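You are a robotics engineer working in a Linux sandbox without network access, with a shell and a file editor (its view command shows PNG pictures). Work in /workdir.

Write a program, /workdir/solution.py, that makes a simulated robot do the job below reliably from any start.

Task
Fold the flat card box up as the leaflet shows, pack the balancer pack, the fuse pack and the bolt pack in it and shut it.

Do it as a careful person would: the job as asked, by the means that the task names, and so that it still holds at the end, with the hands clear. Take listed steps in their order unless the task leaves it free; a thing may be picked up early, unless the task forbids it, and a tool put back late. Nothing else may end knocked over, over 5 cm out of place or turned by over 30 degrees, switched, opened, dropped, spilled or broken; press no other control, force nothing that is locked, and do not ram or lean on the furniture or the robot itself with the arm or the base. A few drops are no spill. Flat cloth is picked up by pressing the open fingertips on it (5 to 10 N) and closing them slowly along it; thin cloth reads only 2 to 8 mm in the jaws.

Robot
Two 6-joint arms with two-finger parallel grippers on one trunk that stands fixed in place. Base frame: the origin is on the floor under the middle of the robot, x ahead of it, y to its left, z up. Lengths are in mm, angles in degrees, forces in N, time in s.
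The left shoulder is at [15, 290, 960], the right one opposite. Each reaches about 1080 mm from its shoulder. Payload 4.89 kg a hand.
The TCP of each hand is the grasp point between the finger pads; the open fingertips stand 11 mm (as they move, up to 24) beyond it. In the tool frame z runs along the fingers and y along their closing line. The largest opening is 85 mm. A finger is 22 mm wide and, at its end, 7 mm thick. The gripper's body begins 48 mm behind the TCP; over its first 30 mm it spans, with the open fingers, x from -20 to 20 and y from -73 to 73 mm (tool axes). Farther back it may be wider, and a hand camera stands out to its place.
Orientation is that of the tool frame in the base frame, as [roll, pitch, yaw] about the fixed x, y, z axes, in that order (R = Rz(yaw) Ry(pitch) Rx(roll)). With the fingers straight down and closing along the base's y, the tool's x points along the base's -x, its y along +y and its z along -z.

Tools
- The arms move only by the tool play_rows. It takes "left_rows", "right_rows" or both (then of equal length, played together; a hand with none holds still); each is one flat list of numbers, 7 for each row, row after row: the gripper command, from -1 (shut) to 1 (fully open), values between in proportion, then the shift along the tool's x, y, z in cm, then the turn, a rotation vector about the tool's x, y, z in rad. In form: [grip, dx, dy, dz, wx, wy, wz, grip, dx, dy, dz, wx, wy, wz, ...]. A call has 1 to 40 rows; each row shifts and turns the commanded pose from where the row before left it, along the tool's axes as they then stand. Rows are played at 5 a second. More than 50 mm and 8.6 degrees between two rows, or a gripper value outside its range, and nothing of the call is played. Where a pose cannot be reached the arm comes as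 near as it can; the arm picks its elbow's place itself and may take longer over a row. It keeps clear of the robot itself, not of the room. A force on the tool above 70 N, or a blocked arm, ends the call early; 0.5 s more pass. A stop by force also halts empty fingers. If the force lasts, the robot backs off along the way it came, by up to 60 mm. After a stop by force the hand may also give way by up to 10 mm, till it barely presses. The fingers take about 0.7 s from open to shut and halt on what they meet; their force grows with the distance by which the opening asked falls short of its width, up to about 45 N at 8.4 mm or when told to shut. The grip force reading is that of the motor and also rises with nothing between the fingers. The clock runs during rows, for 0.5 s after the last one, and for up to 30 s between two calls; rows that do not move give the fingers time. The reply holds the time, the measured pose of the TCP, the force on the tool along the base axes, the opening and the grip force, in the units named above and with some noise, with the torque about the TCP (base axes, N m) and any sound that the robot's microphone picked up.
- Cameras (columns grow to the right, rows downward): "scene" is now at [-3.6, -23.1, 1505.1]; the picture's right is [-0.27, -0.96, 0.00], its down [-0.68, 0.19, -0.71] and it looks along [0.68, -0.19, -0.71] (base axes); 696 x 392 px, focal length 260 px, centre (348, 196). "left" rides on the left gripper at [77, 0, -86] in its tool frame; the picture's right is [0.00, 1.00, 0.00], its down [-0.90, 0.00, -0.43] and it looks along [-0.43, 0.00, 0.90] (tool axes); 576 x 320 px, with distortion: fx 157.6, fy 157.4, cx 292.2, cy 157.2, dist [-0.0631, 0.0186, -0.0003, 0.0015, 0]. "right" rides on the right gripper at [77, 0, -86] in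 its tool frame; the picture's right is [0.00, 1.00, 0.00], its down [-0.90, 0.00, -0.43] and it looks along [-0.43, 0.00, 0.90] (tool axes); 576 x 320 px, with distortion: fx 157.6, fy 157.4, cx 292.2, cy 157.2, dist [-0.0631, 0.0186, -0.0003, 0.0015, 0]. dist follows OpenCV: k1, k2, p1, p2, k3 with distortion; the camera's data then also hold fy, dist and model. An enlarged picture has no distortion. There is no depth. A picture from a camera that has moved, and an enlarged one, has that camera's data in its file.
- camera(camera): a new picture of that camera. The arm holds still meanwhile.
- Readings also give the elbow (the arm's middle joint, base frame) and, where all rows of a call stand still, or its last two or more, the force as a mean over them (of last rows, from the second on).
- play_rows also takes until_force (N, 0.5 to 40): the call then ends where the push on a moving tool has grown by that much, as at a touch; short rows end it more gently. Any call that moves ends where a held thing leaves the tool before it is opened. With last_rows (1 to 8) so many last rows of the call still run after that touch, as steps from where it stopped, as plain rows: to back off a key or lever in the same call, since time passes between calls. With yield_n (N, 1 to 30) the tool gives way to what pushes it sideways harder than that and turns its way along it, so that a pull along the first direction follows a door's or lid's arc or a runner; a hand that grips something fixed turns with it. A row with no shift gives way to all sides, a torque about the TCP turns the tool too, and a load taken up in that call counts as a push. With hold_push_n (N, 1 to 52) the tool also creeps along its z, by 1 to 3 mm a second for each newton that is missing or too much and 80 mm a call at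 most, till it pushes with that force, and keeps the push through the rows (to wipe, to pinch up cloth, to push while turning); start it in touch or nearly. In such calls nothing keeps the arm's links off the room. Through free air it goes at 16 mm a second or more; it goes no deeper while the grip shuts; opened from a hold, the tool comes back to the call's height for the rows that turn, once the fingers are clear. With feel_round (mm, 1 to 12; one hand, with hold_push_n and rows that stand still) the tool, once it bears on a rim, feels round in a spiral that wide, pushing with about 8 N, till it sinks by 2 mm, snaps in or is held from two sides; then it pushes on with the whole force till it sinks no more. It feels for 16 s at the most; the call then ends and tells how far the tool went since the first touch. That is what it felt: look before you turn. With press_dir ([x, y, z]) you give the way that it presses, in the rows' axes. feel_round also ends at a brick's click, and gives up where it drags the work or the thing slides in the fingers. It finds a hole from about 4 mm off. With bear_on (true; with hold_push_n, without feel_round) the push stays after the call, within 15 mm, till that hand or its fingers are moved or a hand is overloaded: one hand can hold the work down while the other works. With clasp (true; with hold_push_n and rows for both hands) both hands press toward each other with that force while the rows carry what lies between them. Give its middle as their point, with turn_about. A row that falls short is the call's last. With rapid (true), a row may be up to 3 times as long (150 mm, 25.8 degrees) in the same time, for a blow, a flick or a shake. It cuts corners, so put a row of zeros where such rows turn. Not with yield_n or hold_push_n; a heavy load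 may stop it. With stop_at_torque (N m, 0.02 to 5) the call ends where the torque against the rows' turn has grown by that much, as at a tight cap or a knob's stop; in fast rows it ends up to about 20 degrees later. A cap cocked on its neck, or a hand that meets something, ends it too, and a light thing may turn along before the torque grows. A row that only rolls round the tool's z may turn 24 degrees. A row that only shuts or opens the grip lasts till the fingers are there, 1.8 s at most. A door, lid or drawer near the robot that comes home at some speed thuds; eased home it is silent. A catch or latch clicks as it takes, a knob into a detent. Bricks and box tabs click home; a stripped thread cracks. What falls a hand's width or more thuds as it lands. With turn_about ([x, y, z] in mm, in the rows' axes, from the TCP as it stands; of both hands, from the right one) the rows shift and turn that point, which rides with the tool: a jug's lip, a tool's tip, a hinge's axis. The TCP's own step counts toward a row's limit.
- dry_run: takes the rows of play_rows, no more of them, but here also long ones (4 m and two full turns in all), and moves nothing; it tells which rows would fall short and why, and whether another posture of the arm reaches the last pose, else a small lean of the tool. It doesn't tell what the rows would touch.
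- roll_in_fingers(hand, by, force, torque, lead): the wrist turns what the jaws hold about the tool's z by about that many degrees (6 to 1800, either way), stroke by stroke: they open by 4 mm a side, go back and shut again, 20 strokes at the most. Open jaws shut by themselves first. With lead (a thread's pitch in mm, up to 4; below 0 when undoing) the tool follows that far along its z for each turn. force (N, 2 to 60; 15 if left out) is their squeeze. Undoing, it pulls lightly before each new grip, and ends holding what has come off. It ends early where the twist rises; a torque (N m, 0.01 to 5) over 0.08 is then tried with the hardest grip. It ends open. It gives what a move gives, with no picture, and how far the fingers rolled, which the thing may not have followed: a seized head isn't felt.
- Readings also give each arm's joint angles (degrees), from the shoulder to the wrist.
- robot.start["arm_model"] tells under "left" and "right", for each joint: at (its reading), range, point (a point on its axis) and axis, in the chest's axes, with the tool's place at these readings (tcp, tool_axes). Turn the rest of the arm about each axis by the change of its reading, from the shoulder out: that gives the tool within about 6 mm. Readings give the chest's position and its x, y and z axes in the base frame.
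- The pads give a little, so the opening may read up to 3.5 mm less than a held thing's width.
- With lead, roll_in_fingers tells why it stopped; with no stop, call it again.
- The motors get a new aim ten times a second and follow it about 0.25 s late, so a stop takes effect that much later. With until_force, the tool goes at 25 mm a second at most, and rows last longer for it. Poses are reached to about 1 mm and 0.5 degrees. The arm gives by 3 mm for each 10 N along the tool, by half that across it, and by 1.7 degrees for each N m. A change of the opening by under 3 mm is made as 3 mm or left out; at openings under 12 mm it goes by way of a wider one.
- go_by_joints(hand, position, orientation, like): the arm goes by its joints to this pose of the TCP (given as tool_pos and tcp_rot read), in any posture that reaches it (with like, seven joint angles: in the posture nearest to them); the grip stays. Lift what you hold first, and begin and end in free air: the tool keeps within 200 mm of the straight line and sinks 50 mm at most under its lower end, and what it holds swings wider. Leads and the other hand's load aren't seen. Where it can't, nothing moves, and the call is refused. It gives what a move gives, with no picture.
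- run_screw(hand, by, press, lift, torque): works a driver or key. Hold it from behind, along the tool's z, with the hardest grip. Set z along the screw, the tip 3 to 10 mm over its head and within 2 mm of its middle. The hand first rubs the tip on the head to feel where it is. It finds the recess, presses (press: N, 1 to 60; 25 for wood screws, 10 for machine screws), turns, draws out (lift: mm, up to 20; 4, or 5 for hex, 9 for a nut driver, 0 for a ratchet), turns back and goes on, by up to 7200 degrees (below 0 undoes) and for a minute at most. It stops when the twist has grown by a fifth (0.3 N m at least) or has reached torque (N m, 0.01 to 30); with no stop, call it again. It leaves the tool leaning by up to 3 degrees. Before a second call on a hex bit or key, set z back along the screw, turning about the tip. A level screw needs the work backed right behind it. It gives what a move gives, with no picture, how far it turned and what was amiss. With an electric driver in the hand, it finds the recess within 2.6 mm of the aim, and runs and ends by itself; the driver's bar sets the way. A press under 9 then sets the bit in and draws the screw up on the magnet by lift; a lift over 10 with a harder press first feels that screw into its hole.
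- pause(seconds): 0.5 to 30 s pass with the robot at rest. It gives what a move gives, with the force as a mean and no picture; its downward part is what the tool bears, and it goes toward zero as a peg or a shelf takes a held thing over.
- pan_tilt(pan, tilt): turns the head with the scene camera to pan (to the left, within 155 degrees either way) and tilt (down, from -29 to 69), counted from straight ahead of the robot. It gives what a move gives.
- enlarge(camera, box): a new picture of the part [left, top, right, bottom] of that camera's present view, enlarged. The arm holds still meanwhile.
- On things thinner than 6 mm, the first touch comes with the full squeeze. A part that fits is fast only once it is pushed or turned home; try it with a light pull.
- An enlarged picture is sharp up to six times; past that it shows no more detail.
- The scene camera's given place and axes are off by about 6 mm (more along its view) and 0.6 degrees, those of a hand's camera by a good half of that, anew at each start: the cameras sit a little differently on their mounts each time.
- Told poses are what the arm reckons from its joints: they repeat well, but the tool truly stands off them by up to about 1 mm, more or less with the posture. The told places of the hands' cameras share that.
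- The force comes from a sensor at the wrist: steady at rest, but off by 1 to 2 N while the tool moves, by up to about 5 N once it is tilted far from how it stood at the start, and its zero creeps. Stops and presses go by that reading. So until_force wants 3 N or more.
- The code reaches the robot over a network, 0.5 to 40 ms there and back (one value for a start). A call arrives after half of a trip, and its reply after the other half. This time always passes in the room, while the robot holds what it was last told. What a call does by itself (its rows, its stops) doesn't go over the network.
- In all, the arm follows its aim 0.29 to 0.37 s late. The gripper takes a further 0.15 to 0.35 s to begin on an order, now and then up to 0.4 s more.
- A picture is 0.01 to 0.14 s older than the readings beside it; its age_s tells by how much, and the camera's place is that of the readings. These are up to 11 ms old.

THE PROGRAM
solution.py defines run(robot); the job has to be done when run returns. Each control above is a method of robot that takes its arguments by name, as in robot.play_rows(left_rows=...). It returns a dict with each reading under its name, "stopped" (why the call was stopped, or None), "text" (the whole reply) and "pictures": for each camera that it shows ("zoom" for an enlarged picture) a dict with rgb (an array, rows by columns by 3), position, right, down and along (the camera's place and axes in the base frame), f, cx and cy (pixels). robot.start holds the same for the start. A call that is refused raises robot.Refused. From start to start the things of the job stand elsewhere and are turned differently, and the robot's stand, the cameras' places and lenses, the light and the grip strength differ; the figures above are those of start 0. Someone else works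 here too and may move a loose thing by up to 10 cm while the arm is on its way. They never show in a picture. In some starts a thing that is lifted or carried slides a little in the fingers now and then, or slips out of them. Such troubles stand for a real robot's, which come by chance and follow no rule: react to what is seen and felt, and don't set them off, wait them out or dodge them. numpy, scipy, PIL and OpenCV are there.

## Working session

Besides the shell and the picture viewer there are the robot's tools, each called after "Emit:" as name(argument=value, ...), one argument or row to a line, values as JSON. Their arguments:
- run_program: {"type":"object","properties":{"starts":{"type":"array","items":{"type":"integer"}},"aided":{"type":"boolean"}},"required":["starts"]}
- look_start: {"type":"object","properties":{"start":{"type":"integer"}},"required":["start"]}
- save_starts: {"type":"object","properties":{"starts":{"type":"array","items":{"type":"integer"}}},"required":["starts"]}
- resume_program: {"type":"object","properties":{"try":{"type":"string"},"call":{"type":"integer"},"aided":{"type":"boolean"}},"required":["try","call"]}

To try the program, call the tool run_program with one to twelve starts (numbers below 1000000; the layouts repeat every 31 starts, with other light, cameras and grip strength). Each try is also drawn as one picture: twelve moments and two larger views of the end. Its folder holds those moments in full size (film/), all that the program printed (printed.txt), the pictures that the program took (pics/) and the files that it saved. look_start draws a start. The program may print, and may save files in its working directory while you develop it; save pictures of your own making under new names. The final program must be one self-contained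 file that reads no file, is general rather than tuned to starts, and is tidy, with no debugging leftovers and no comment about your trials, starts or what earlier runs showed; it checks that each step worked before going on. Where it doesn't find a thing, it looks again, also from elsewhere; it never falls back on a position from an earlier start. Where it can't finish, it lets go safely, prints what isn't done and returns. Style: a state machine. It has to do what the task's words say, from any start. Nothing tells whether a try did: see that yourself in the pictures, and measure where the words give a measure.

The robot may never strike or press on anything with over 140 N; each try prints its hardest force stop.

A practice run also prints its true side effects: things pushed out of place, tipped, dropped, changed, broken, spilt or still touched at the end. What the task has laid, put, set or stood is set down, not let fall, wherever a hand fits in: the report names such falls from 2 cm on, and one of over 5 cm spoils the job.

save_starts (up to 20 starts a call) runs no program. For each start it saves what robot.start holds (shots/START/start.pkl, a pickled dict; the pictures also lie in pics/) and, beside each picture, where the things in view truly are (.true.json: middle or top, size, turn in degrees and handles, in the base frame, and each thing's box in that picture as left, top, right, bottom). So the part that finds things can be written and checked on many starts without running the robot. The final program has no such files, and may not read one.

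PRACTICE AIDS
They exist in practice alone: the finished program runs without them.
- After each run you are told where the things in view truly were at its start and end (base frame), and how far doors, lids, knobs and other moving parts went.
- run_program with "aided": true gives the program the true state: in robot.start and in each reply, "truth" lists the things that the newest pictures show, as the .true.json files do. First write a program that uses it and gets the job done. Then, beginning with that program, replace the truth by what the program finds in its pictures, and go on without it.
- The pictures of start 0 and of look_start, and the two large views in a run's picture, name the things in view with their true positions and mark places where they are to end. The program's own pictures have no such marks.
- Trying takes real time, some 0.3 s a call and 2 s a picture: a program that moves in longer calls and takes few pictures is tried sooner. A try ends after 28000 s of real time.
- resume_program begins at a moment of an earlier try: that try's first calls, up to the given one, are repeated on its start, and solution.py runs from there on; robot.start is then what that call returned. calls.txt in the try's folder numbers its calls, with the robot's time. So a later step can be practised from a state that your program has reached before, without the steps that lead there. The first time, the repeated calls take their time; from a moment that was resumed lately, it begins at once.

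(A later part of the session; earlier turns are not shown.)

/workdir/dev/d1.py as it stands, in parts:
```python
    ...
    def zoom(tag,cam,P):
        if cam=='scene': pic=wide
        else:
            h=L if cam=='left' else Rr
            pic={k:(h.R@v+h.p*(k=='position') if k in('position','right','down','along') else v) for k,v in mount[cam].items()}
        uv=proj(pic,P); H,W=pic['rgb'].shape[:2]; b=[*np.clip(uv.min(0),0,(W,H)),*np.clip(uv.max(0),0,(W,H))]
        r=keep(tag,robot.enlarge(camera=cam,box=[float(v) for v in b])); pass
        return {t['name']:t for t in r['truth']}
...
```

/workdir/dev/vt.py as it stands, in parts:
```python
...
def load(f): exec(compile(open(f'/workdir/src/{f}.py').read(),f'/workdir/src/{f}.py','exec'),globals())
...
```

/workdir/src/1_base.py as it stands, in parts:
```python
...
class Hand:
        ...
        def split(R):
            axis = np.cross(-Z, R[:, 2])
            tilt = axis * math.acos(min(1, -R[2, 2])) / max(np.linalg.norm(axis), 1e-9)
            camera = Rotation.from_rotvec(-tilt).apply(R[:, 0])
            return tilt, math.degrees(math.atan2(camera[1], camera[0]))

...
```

Emit:
run_program(
  starts=[25,26,27,28,29,30],
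)

```text
start 25: the program ran to its end; ended at 793 s after 349 calls; force stops 0; side effects: none; picture: runs/070_start25/film.png
truly, at the start (base frame, mm): flat card box middle [862.0, -321.0, 741.0], turned 175.0 degrees; balancer pack middle [922.0, -60.0, 749.0], turned 150.0 degrees; flat card box inside top [862.0, -323.0, 743.0], turned 175.0 degrees; fuse pack middle [1023.0, -99.0, 748.0], turned -9.0 degrees; bolt pack middle [826.0, -44.0, 748.0], turned -106.0 degrees; flat card box right lid wing middle [735.0, -511.0, 741.0], turned to 0.0 degrees (shut 90.0, open 0.0); flat card box right back ear middle [734.0, -409.0, 741.0], turned to 0.0 degrees (shut 90.0, open 0.0); flat card box right side middle [743.0, -310.0, 741.0], turned to -0.0 degrees (shut 90.0, open 0.0); folded red t-shirt middle [890.0, 203.0, 771.0], turned -89.0 degrees; flat card box lid middle [843.0, -518.0, 741.0], turned to -0.0 degrees (shut 90.0, open 0.0); flat card box back wall middle [852.0, -422.0, 741.0], turned to -0.0 degrees (shut 90.0, open 0.0); folded red t-shirt middle [894.0, 196.0, 750.0], turned -91.0 degrees; flat card box lid flap middle [834.0, -610.0, 741.0], turned to 0.0 degrees (shut 90.0, open 0.0); flat card box right front ear middle [753.0, -210.0, 741.0], turned to -0.0 degrees (shut 90.0, open 0.0); flat card box left lid wing middle [950.0, -532.0, 741.0], turned to 0.0 degrees (shut 90.0, open 0.0); flat card box front wall middle [871.0, -220.0, 741.0], turned to -0.0 degrees (shut 90.0, open 0.0)
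truly, at the end (base frame, mm): flat card box middle [770.0, -163.0, 741.0], turned 179.0 degrees; flat card box inside top [770.0, -164.0, 743.0], turned 179.0 degrees; bolt pack middle [823.0, -165.0, 751.0], turned -91.0 degrees
truly, parts that move: flat card box right lid wing turns from 90 (shut) to 0 (open) degrees: 0 at the start, 0 to 166.8 on the way, 97.3 at the end; flat card box right back ear turns from 90 (shut) to 0 (open) degrees: 0 at the start, -39.4 to 166.2 on the way, 93.2 at the end; flat card box right side turns from 90 (shut) to 0 (open) degrees: -0 at the start, -0 to 150.3 on the way, 89.5 at the end; flat card box lid turns from 90 (shut) to 0 (open) degrees: -0 at the start, -0.5 to 92.4 on the way, 92.4 at the end; flat card box back wall turns from 90 (shut) to 0 (open) degrees: -0 at the start, -0.8 to 90.6 on the way, 88.1 at the end; flat card box lid flap turns from 90 (shut) to 0 (open) degrees: 0 at the start, 0 to 109.7 on the way, 87.4 at the end; flat card box right front ear turns from 90 (shut) to 0 (open) degrees: -0 at the start, -42.3 to 146.9 on the way, 89.6 at the end; flat card box left lid wing turns from 90 (shut) to 0 (open) degrees: 0 at the start, 0 to 157.8 on the way, 92.3 at the end
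The box is folded, packed and shut.

start 26: the program ran to its end; ended at 784 s after 362 calls; force stops 0; side effects: none; picture: runs/070_start26/film.png
truly, at the start (base frame, mm): flat card box middle [806.0, -374.0, 741.0], turned -162.0 degrees; balancer pack middle [904.0, 13.0, 749.0], turned 85.0 degrees; flat card box inside top [807.0, -376.0, 743.0], turned -162.0 degrees; fuse pack middle [794.0, -115.0, 748.0], turned -116.0 degrees; bolt pack middle [722.0, -44.0, 748.0], turned -170.0 degrees; flat card box right side middle [693.0, -411.0, 741.0], turned to -0.0 degrees (shut 90.0, open 0.0); flat card box right front ear middle [662.0, -316.0, 741.0], turned to -0.0 degrees (shut 90.0, open 0.0); flat card box right back ear middle [724.0, -506.0, 741.0], turned to 0.0 degrees (shut 90.0, open 0.0); flat card box front wall middle [775.0, -277.0, 741.0], turned to -0.0 degrees (shut 90.0, open 0.0); flat card box wall top middle [765.0, -248.0, 741.0], turned to -0.0 degrees (shut 90.0, open 0.0); flat card box inner wall middle [756.0, -219.0, 741.0], turned to -0.0 degrees (shut 90.0, open 0.0); flat card box right lid wing middle [766.0, -599.0, 741.0], turned to 0.0 degrees (shut 90.0, open 0.0); flat card box back wall middle [838.0, -471.0, 741.0], turned to -0.0 degrees (shut 90.0, open 0.0); folded red t-shirt middle [890.0, 203.0, 771.0], turned -89.0 degrees; flat card box lid middle [868.0, -563.0, 741.0], turned to 0.0 degrees (shut 90.0, open 0.0)
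truly, at the end (base frame, mm): flat card box middle [763.0, -173.0, 741.0], turned 180.0 degrees; balancer pack middle [764.0, -176.0, 752.0], turned 89.0 degrees; fuse pack middle [712.0, -174.0, 751.0], turned 89.0 degrees; bolt pack middle [817.0, -175.0, 751.0], turned -91.0 degrees
truly, parts that move: flat card box right side turns from 90 (shut) to 0 (open) degrees: -0 at the start, -0 to 151 on the way, 89.5 at the end; flat card box right front ear turns from 90 (shut) to 0 (open) degrees: -0 at the start, -45 to 146.5 on the way, 89.6 at the end; flat card box right back ear turns from 90 (shut) to 0 (open) degrees: 0 at the start, -41.2 to 164.9 on the way, 93.9 at the end; flat card box front wall turns from 90 (shut) to 0 (open) degrees: -0 at the start, -0.3 to 90.5 on the way, 89.5 at the end; flat card box wall top turns from 90 (shut) to 0 (open) degrees: -0 at the start, -0.5 to 84.4 on the way, 83.8 at the end; flat card box inner wall turns from 90 (shut) to 0 (open) degrees: -0 at the start, -0 to 130.4 on the way, 95.4 at the end; flat card box right lid wing turns from 90 (shut) to 0 (open) degrees: 0 at the start, 0 to 163.9 on the way, 95.4 at the end; flat card box back wall turns from 90 (shut) to 0 (open) degrees: -0 at the start, -0.6 to 90.6 on the way, 88.2 at the end
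The box is folded, packed and shut.

start 27: the program ran to its end; ended at 789 s after 347 calls; force stops 0; side effects: none; picture: runs/070_start27/film.png
truly, at the start (base frame, mm): flat card box middle [707.0, -243.0, 741.0], turned 149.0 degrees; balancer pack middle [821.0, -17.0, 749.0], turned -29.0 degrees; flat card box inside top [706.0, -244.0, 743.0], turned 149.0 degrees; fuse pack middle [648.0, 8.0, 748.0], turned 71.0 degrees; bolt pack middle [982.0, -2.0, 748.0], turned 30.0 degrees; folded red t-shirt middle [790.0, 253.0, 771.0], turned -89.0 degrees; flat card box right front ear middle [657.0, -96.0, 741.0], turned to -0.0 degrees (shut 90.0, open 0.0); flat card box left lid wing middle [696.0, -471.0, 741.0], turned to 0.0 degrees (shut 90.0, open 0.0); folded red t-shirt middle [794.0, 246.0, 750.0], turned -91.0 degrees; flat card box lid middle [605.0, -413.0, 741.0], turned to -0.0 degrees (shut 90.0, open 0.0); flat card box lid flap middle [558.0, -491.0, 741.0], turned to 0.0 degrees (shut 90.0, open 0.0); flat card box left back ear middle [758.0, -390.0, 741.0], turned to 0.0 degrees (shut 90.0, open 0.0); flat card box back wall middle [655.0, -330.0, 741.0], turned to -0.0 degrees (shut 90.0, open 0.0); flat card box inner wall middle [791.0, -103.0, 741.0], turned to -0.0 degrees (shut 90.0, open 0.0); flat card box right lid wing middle [511.0, -360.0, 741.0], turned to 0.0 degrees (shut 90.0, open 0.0); flat card box wall top middle [776.0, -129.0, 741.0], turned to -0.0 degrees (shut 90.0, open 0.0)
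truly, at the end (base frame, mm): flat card box middle [667.0, -166.0, 741.0], turned 179.0 degrees; balancer pack middle [667.0, -168.0, 752.0], turned 90.0 degrees; flat card box inside top [667.0, -167.0, 743.0], turned 179.0 degrees; fuse pack middle [717.0, -167.0, 751.0], turned -91.0 degrees; bolt pack middle [614.0, -167.0, 751.0], turned -90.0 degrees; folded red t-shirt middle [790.0, 253.0, 771.0], turned -89.0 degrees; folded red t-shirt middle [794.0, 246.0, 750.0], turned -91.0 degrees; flat card box right back ear middle [604.0, -234.0, 769.0], turned to 92.8 degrees (shut 90.0, open 0.0)
truly, parts that move: flat card box right front ear turns from 90 (shut) to 0 (open) degrees: -0 at the start, -47.4 to 146 on the way, 89.6 at the end; flat card box left lid wing turns from 90 (shut) to 0 (open) degrees: 0 at the start, 0 to 158.1 on the way, 92.3 at the end; flat card box lid turns from 90 (shut) to 0 (open) degrees: -0 at the start, -0.5 to 92 on the way, 92 at the end; flat card box lid flap turns from 90 (shut) to 0 (open) degrees: 0 at the start, 0 to 110.1 on the way, 87.8 at the end; flat card box left back ear turns from 90 (shut) to 0 (open) degrees: 0 at the start, -46.1 to 165.4 on the way, 92.9 at the end; flat card box back wall turns from 90 (shut) to 0 (open) degrees: -0 at the start, -0.3 to 90.6 on the way, 88.1 at the end; flat card box inner wall turns from 90 (shut) to 0 (open) degrees: -0 at the start, -0 to 132 on the way, 95.7 at the end; flat card box right lid wing turns from 90 (shut) to 0 (open) degrees: 0 at the start, 0 to 156 on the way, 91.2 at the end
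The box is folded, packed and shut.

start 28: the program ran to its end; ended at 828 s after 377 calls; force stops 0; side effects: none; picture: runs/070_start28/film.png
truly, at the start (base frame, mm): flat card box middle [819.0, -206.0, 741.0], turned -175.0 degrees; balancer pack middle [1002.0, -13.0, 749.0], turned 164.0 degrees; flat card box inside top [819.0, -208.0, 743.0], turned -175.0 degrees; fuse pack middle [773.0, 38.0, 748.0], turned -133.0 degrees; bolt pack middle [880.0, 38.0, 748.0], turned -106.0 degrees; flat card box right back ear middle [710.0, -317.0, 741.0], turned to 0.0 degrees (shut 90.0, open 0.0); flat card box right side middle [700.0, -217.0, 741.0], turned to 0.0 degrees (shut 90.0, open 0.0); flat card box right lid wing middle [730.0, -417.0, 741.0], turned to 0.0 degrees (shut 90.0, open 0.0); flat card box right front ear middle [691.0, -117.0, 741.0], turned to -0.0 degrees (shut 90.0, open 0.0); folded red t-shirt middle [890.0, 253.0, 771.0], turned -89.0 degrees; flat card box back wall middle [828.0, -307.0, 741.0], turned to -0.0 degrees (shut 90.0, open 0.0); folded red t-shirt middle [894.0, 246.0, 750.0], turned -91.0 degrees; flat card box lid middle [837.0, -404.0, 741.0], turned to -0.0 degrees (shut 90.0, open 0.0); flat card box front wall middle [810.0, -105.0, 741.0], turned to -0.0 degrees (shut 90.0, open 0.0)
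truly, at the end (base frame, mm): flat card box middle [764.0, -163.0, 741.0], turned 180.0 degrees; flat card box inside top [764.0, -165.0, 743.0], turned 180.0 degrees; fuse pack middle [712.0, -164.0, 751.0], turned 90.0 degrees
truly, parts that move: flat card box right back ear turns from 90 (shut) to 0 (open) degrees: 0 at the start, -40.9 to 166.6 on the way, 93.7 at the end; flat card box right side turns from 90 (shut) to 0 (open) degrees: 0 at the start, 0 to 150.6 on the way, 89.6 at the end; flat card box right lid wing turns from 90 (shut) to 0 (open) degrees: 0 at the start, 0 to 165.1 on the way, 96.1 at the end; flat card box right front ear turns from 90 (shut) to 0 (open) degrees: -0 at the start, -43.7 to 148.8 on the way, 89.6 at the end; flat card box back wall turns from 90 (shut) to 0 (open) degrees: -0 at the start, -0.2 to 90.6 on the way, 88.2 at the end; flat card box lid turns from 90 (shut) to 0 (open) degrees: -0 at the start, -0.5 to 92.5 on the way, 92.5 at the end; flat card box front wall turns from 90 (shut) to 0 (open) degrees: -0 at the start, -0.1 to 90.5 on the way, 89.5 at the end; flat card box left lid wing turns from 90 (shut) to 0 (open) degrees: 0 at the start, 0 to 158.4 on the way, 92.7 at the end
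The box is folded, packed and shut.

start 29: the program ran to its end; ended at 723 s after 332 calls; force stops 0; side effects: none; picture: runs/070_start29/film.png
truly, at the start (base frame, mm): flat card box middle [742.0, -318.0, 741.0], turned 171.0 degrees; balancer pack middle [939.0, -71.0, 749.0], turned 85.0 degrees; flat card box inside top [741.0, -320.0, 743.0], turned 171.0 degrees; fuse pack middle [687.0, 28.0, 748.0], turned 58.0 degrees; bolt pack middle [786.0, 0.0, 748.0], turned 4.0 degrees; folded red t-shirt middle [790.0, 253.0, 771.0], turned -89.0 degrees; flat card box right lid wing middle [603.0, -500.0, 741.0], turned to 0.0 degrees (shut 90.0, open 0.0); folded red t-shirt middle [794.0, 246.0, 750.0], turned -91.0 degrees; flat card box right back ear middle [608.0, -398.0, 741.0], turned to 0.0 degrees (shut 90.0, open 0.0); flat card box lid middle [710.0, -514.0, 741.0], turned to 0.0 degrees (shut 90.0, open 0.0); flat card box back wall middle [725.0, -418.0, 741.0], turned to -0.0 degrees (shut 90.0, open 0.0); flat card box inner wall middle [767.0, -157.0, 741.0], turned to -0.0 degrees (shut 90.0, open 0.0); flat card box right side middle [624.0, -299.0, 741.0], turned to -0.0 degrees (shut 90.0, open 0.0); flat card box lid flap middle [696.0, -604.0, 741.0], turned to 0.0 degrees (shut 90.0, open 0.0); flat card box right front ear middle [640.0, -200.0, 741.0], turned to -0.0 degrees (shut 90.0, open 0.0); flat card box wall top middle [763.0, -187.0, 741.0], turned to -0.0 degrees (shut 90.0, open 0.0)
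truly, at the end (base frame, mm): flat card box middle [669.0, -158.0, 741.0], turned 180.0 degrees; balancer pack middle [669.0, -163.0, 752.0], turned -91.0 degrees; flat card box inside top [669.0, -160.0, 743.0], turned 180.0 degrees; fuse pack middle [722.0, -161.0, 751.0], turned -91.0 degrees; bolt pack middle [618.0, -160.0, 751.0], turned -90.0 degrees; folded red t-shirt middle [790.0, 253.0, 771.0], turned -89.0 degrees; folded red t-shirt middle [794.0, 246.0, 750.0], turned -91.0 degrees; flat card box right back ear middle [606.0, -227.0, 769.0], turned to 92.9 degrees (shut 90.0, open 0.0)
truly, parts that move: flat card box right lid wing turns from 90 (shut) to 0 (open) degrees: 0 at the start, 0 to 154.9 on the way, 90.4 at the end; flat card box right back ear turns from 90 (shut) to 0 (open) degrees: 0 at the start, -41.2 to 162.3 on the way, 92.9 at the end; flat card box lid turns from 90 (shut) to 0 (open) degrees: 0 at the start, -0.5 to 91.6 on the way, 91.6 at the end; flat card box back wall turns from 90 (shut) to 0 (open) degrees: -0 at the start, -0.2 to 90.6 on the way, 88.1 at the end; flat card box inner wall turns from 90 (shut) to 0 (open) degrees: -0 at the start, -0 to 131.6 on the way, 95 at the end; flat card box right side turns from 90 (shut) to 0 (open) degrees: -0 at the start, -0 to 151.6 on the way, 89.4 at the end; flat card box lid flap turns from 90 (shut) to 0 (open) degrees: 0 at the start, 0 to 111.7 on the way, 88.2 at the end; flat card box right front ear turns from 90 (shut) to 0 (open) degrees: -0 at the start, -47.4 to 146.7 on the way, 89.6 at the end
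The box is folded, packed and shut.

start 30: the program ran to its end; ended at 766 s after 339 calls; force stops 0; side effects: none; picture: runs/070_start30/film.png
truly, at the start (base frame, mm): flat card box middle [724.0, -252.0, 741.0], turned 162.0 degrees; balancer pack middle [959.0, -48.0, 749.0], turned 11.0 degrees; flat card box inside top [723.0, -253.0, 743.0], turned 162.0 degrees; fuse pack middle [824.0, 14.0, 748.0], turned -9.0 degrees; bolt pack middle [684.0, 8.0, 748.0], turned 53.0 degrees; flat card box right lid wing middle [559.0, -410.0, 741.0], turned to 0.0 degrees (shut 90.0, open 0.0); flat card box lid middle [663.0, -440.0, 741.0], turned to -0.0 degrees (shut 90.0, open 0.0); flat card box right back ear middle [580.0, -310.0, 741.0], turned to 0.0 degrees (shut 90.0, open 0.0); flat card box lid flap middle [634.0, -528.0, 741.0], turned to 0.0 degrees (shut 90.0, open 0.0); flat card box back wall middle [692.0, -348.0, 741.0], turned to -0.0 degrees (shut 90.0, open 0.0); flat card box right front ear middle [641.0, -120.0, 741.0], turned to -0.0 degrees (shut 90.0, open 0.0); flat card box left lid wing middle [764.0, -477.0, 741.0], turned to 0.0 degrees (shut 90.0, open 0.0); flat card box right side middle [610.0, -215.0, 741.0], turned to -0.0 degrees (shut 90.0, open 0.0); folded red t-shirt middle [790.0, 253.0, 771.0], turned -89.0 degrees; folded red t-shirt middle [794.0, 246.0, 750.0], turned -91.0 degrees; flat card box left back ear middle [806.0, -384.0, 741.0], turned to 0.0 degrees (shut 90.0, open 0.0)
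truly, at the end (base frame, mm): flat card box middle [664.0, -162.0, 741.0], turned -180.0 degrees; balancer pack middle [665.0, -166.0, 752.0], turned -90.0 degrees; flat card box inside top [664.0, -164.0, 743.0], turned -180.0 degrees; fuse pack middle [716.0, -164.0, 751.0], turned 90.0 degrees; bolt pack middle [613.0, -164.0, 751.0], turned -89.0 degrees; folded red t-shirt middle [790.0, 253.0, 771.0], turned -89.0 degrees; folded red t-shirt middle [794.0, 246.0, 750.0], turned -91.0 degrees; flat card box right back ear middle [602.0, -231.0, 769.0], turned to 93.1 degrees (shut 90.0, open 0.0)
truly, parts that move: flat card box right lid wing turns from 90 (shut) to 0 (open) degrees: 0 at the start, 0 to 154.5 on the way, 90.3 at the end; flat card box lid turns from 90 (shut) to 0 (open) degrees: -0 at the start, -0.5 to 92.4 on the way, 92.4 at the end; flat card box right back ear turns from 90 (shut) to 0 (open) degrees: 0 at the start, -41.2 to 164.5 on the way, 93.1 at the end; flat card box lid flap turns from 90 (shut) to 0 (open) degrees: 0 at the start, 0 to 108.3 on the way, 87.5 at the end; flat card box back wall turns from 90 (shut) to 0 (open) degrees: -0 at the start, -0.5 to 90.6 on the way, 88.1 at the end; flat card box right front ear turns from 90 (shut) to 0 (open) degrees: -0 at the start, -47.7 to 147 on the way, 89.6 at the end; flat card box left lid wing turns from 90 (shut) to 0 (open) degrees: 0 at the start, 0 to 156.9 on the way, 91.8 at the end; flat card box right side turns from 90 (shut) to 0 (open) degrees: -0 at the start, -0 to 151.7 on the way, 89.5 at the end
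The box is folded, packed and shut.
```

```bash
cd /workdir; python3 - <<'EOF'
import glob,json,os,numpy as np
from PIL import Image,ImageDraw
runs=sorted(glob.glob('runs/069_*')+glob.glob('runs/070_*'))
W,H=260,200
M=Image.new('RGB',(W*6,H*4))
for i,r in enumerate(runs):
    js=sorted(glob.glob(r+'/pics/*zoom.json'))
    def pos(j):
        d=json.load(open(j)); return d.get('position') or d.get('pos')
    hand=[j for j in js if pos(j)[2]<1300]
    for k,j in enumerate((hand[-1],js[-1])):
        im=Image.open(j[:-5]+'.png').convert('RGB'); im.thumbnail((W,H)); ImageDraw.Draw(im).text((3,3),r[-7:],fill=(255,0,0))
        M.paste(im,((i%6)*W,((i//6)*2+k)*H))
M.save('v/final_check.png')
EOF
for r in runs/069_* runs/070_*; do echo -n "$r: "; grep -ci "left the tool\|stopped" $r/calls.txt; done | tr '\n' ' '
```

```text
runs/069_start20: 0 runs/069_start21: 0 runs/069_start22: 0 runs/069_start23: 0 runs/069_start24: 0 runs/070_start25: 0 runs/070_start26: 0 runs/070_start27: 0 runs/070_start28: 0 runs/070_start29: 0 runs/070_start30: 0 
```

View /workdir/v/final_check.png

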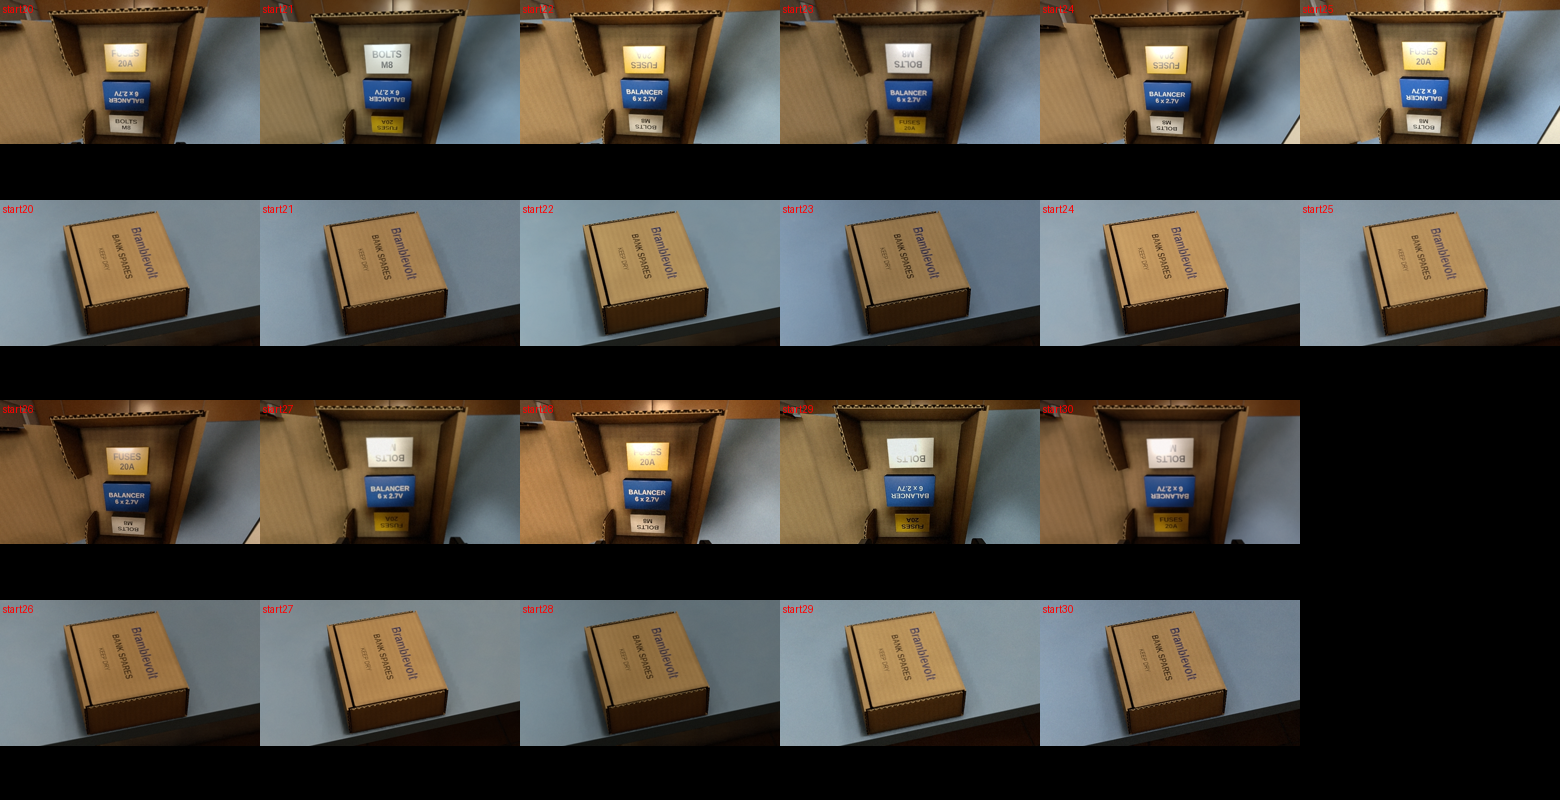

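```bash
cd /workdir && cat > dev/carries.py <<'EOF'
import glob,json,sys,os
for r in sorted(sum((glob.glob(f'runs/{a}_*') for a in sys.argv[1:]),[])):
    calls=[l.split() for l in open(r+'/calls.txt')]
    en=[int(c[0]) for c in calls if c[-1]=='enlarge']
    js=sorted(glob.glob(r+'/pics/*zoom.json'))
    if len(js)!=len(en): print(r,'pictures',len(js),'calls',len(en)); continue
    hand=[n for n,j in zip(en,js) if (lambda d:d.get('position') or d.get('pos'))(json.load(open(j)))[2]<1300]
    print(r[-12:],[(a,b-a) for a,b in zip(hand,hand[1:]) if not any(a<n<b for n in en) and b-a<9])
EOF
python3 dev/carries.py 068 069 070
```

```text
/068_start63 [(12, 3), (68, 3), (71, 5), (76, 3), (300, 2)]
/068_start65 [(12, 3), (68, 3), (71, 5), (76, 3)]
/068_start66 [(12, 3), (63, 3), (66, 5), (71, 3), (309, 6), (321, 2), (323, 1)]
/068_start69 [(12, 3), (33, 3), (36, 5), (41, 3)]
/068_start71 [(12, 3), (63, 3), (66, 5), (71, 3)]
/068_start74 [(12, 3), (63, 3), (66, 5), (71, 3)]
/068_start76 [(12, 3), (53, 3), (56, 5), (61, 3), (280, 2), (288, 2)]
/068_start81 [(12, 3), (70, 3), (73, 5), (78, 3)]
/069_start20 [(12, 3), (68, 3), (71, 5), (76, 3), (300, 6)]
/069_start21 [(12, 3), (63, 3), (66, 5), (71, 3), (310, 6)]
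/069_start22 [(12, 3), (41, 4), (73, 3), (76, 5), (81, 3)]
/069_start23 [(12, 3), (26, 6), (38, 6), (72, 6), (78, 1), (92, 3), (95, 5), (100, 3)]
/069_start24 [(12, 3), (90, 3), (93, 5), (98, 3)]
/070_start25 [(12, 3), (63, 3), (66, 5), (71, 3)]
/070_start26 [(12, 3), (63, 3), (66, 5), (71, 3)]
/070_start27 [(12, 3), (53, 3), (56, 5), (61, 3)]
/070_start28 [(12, 3), (26, 2), (34, 4), (44, 6), (78, 3), (81, 5), (86, 3), (311, 6)]
/070_start29 [(12, 3), (48, 3), (51, 5), (56, 3)]
/070_start30 [(12, 3), (53, 3), (56, 5), (61, 3)]
```

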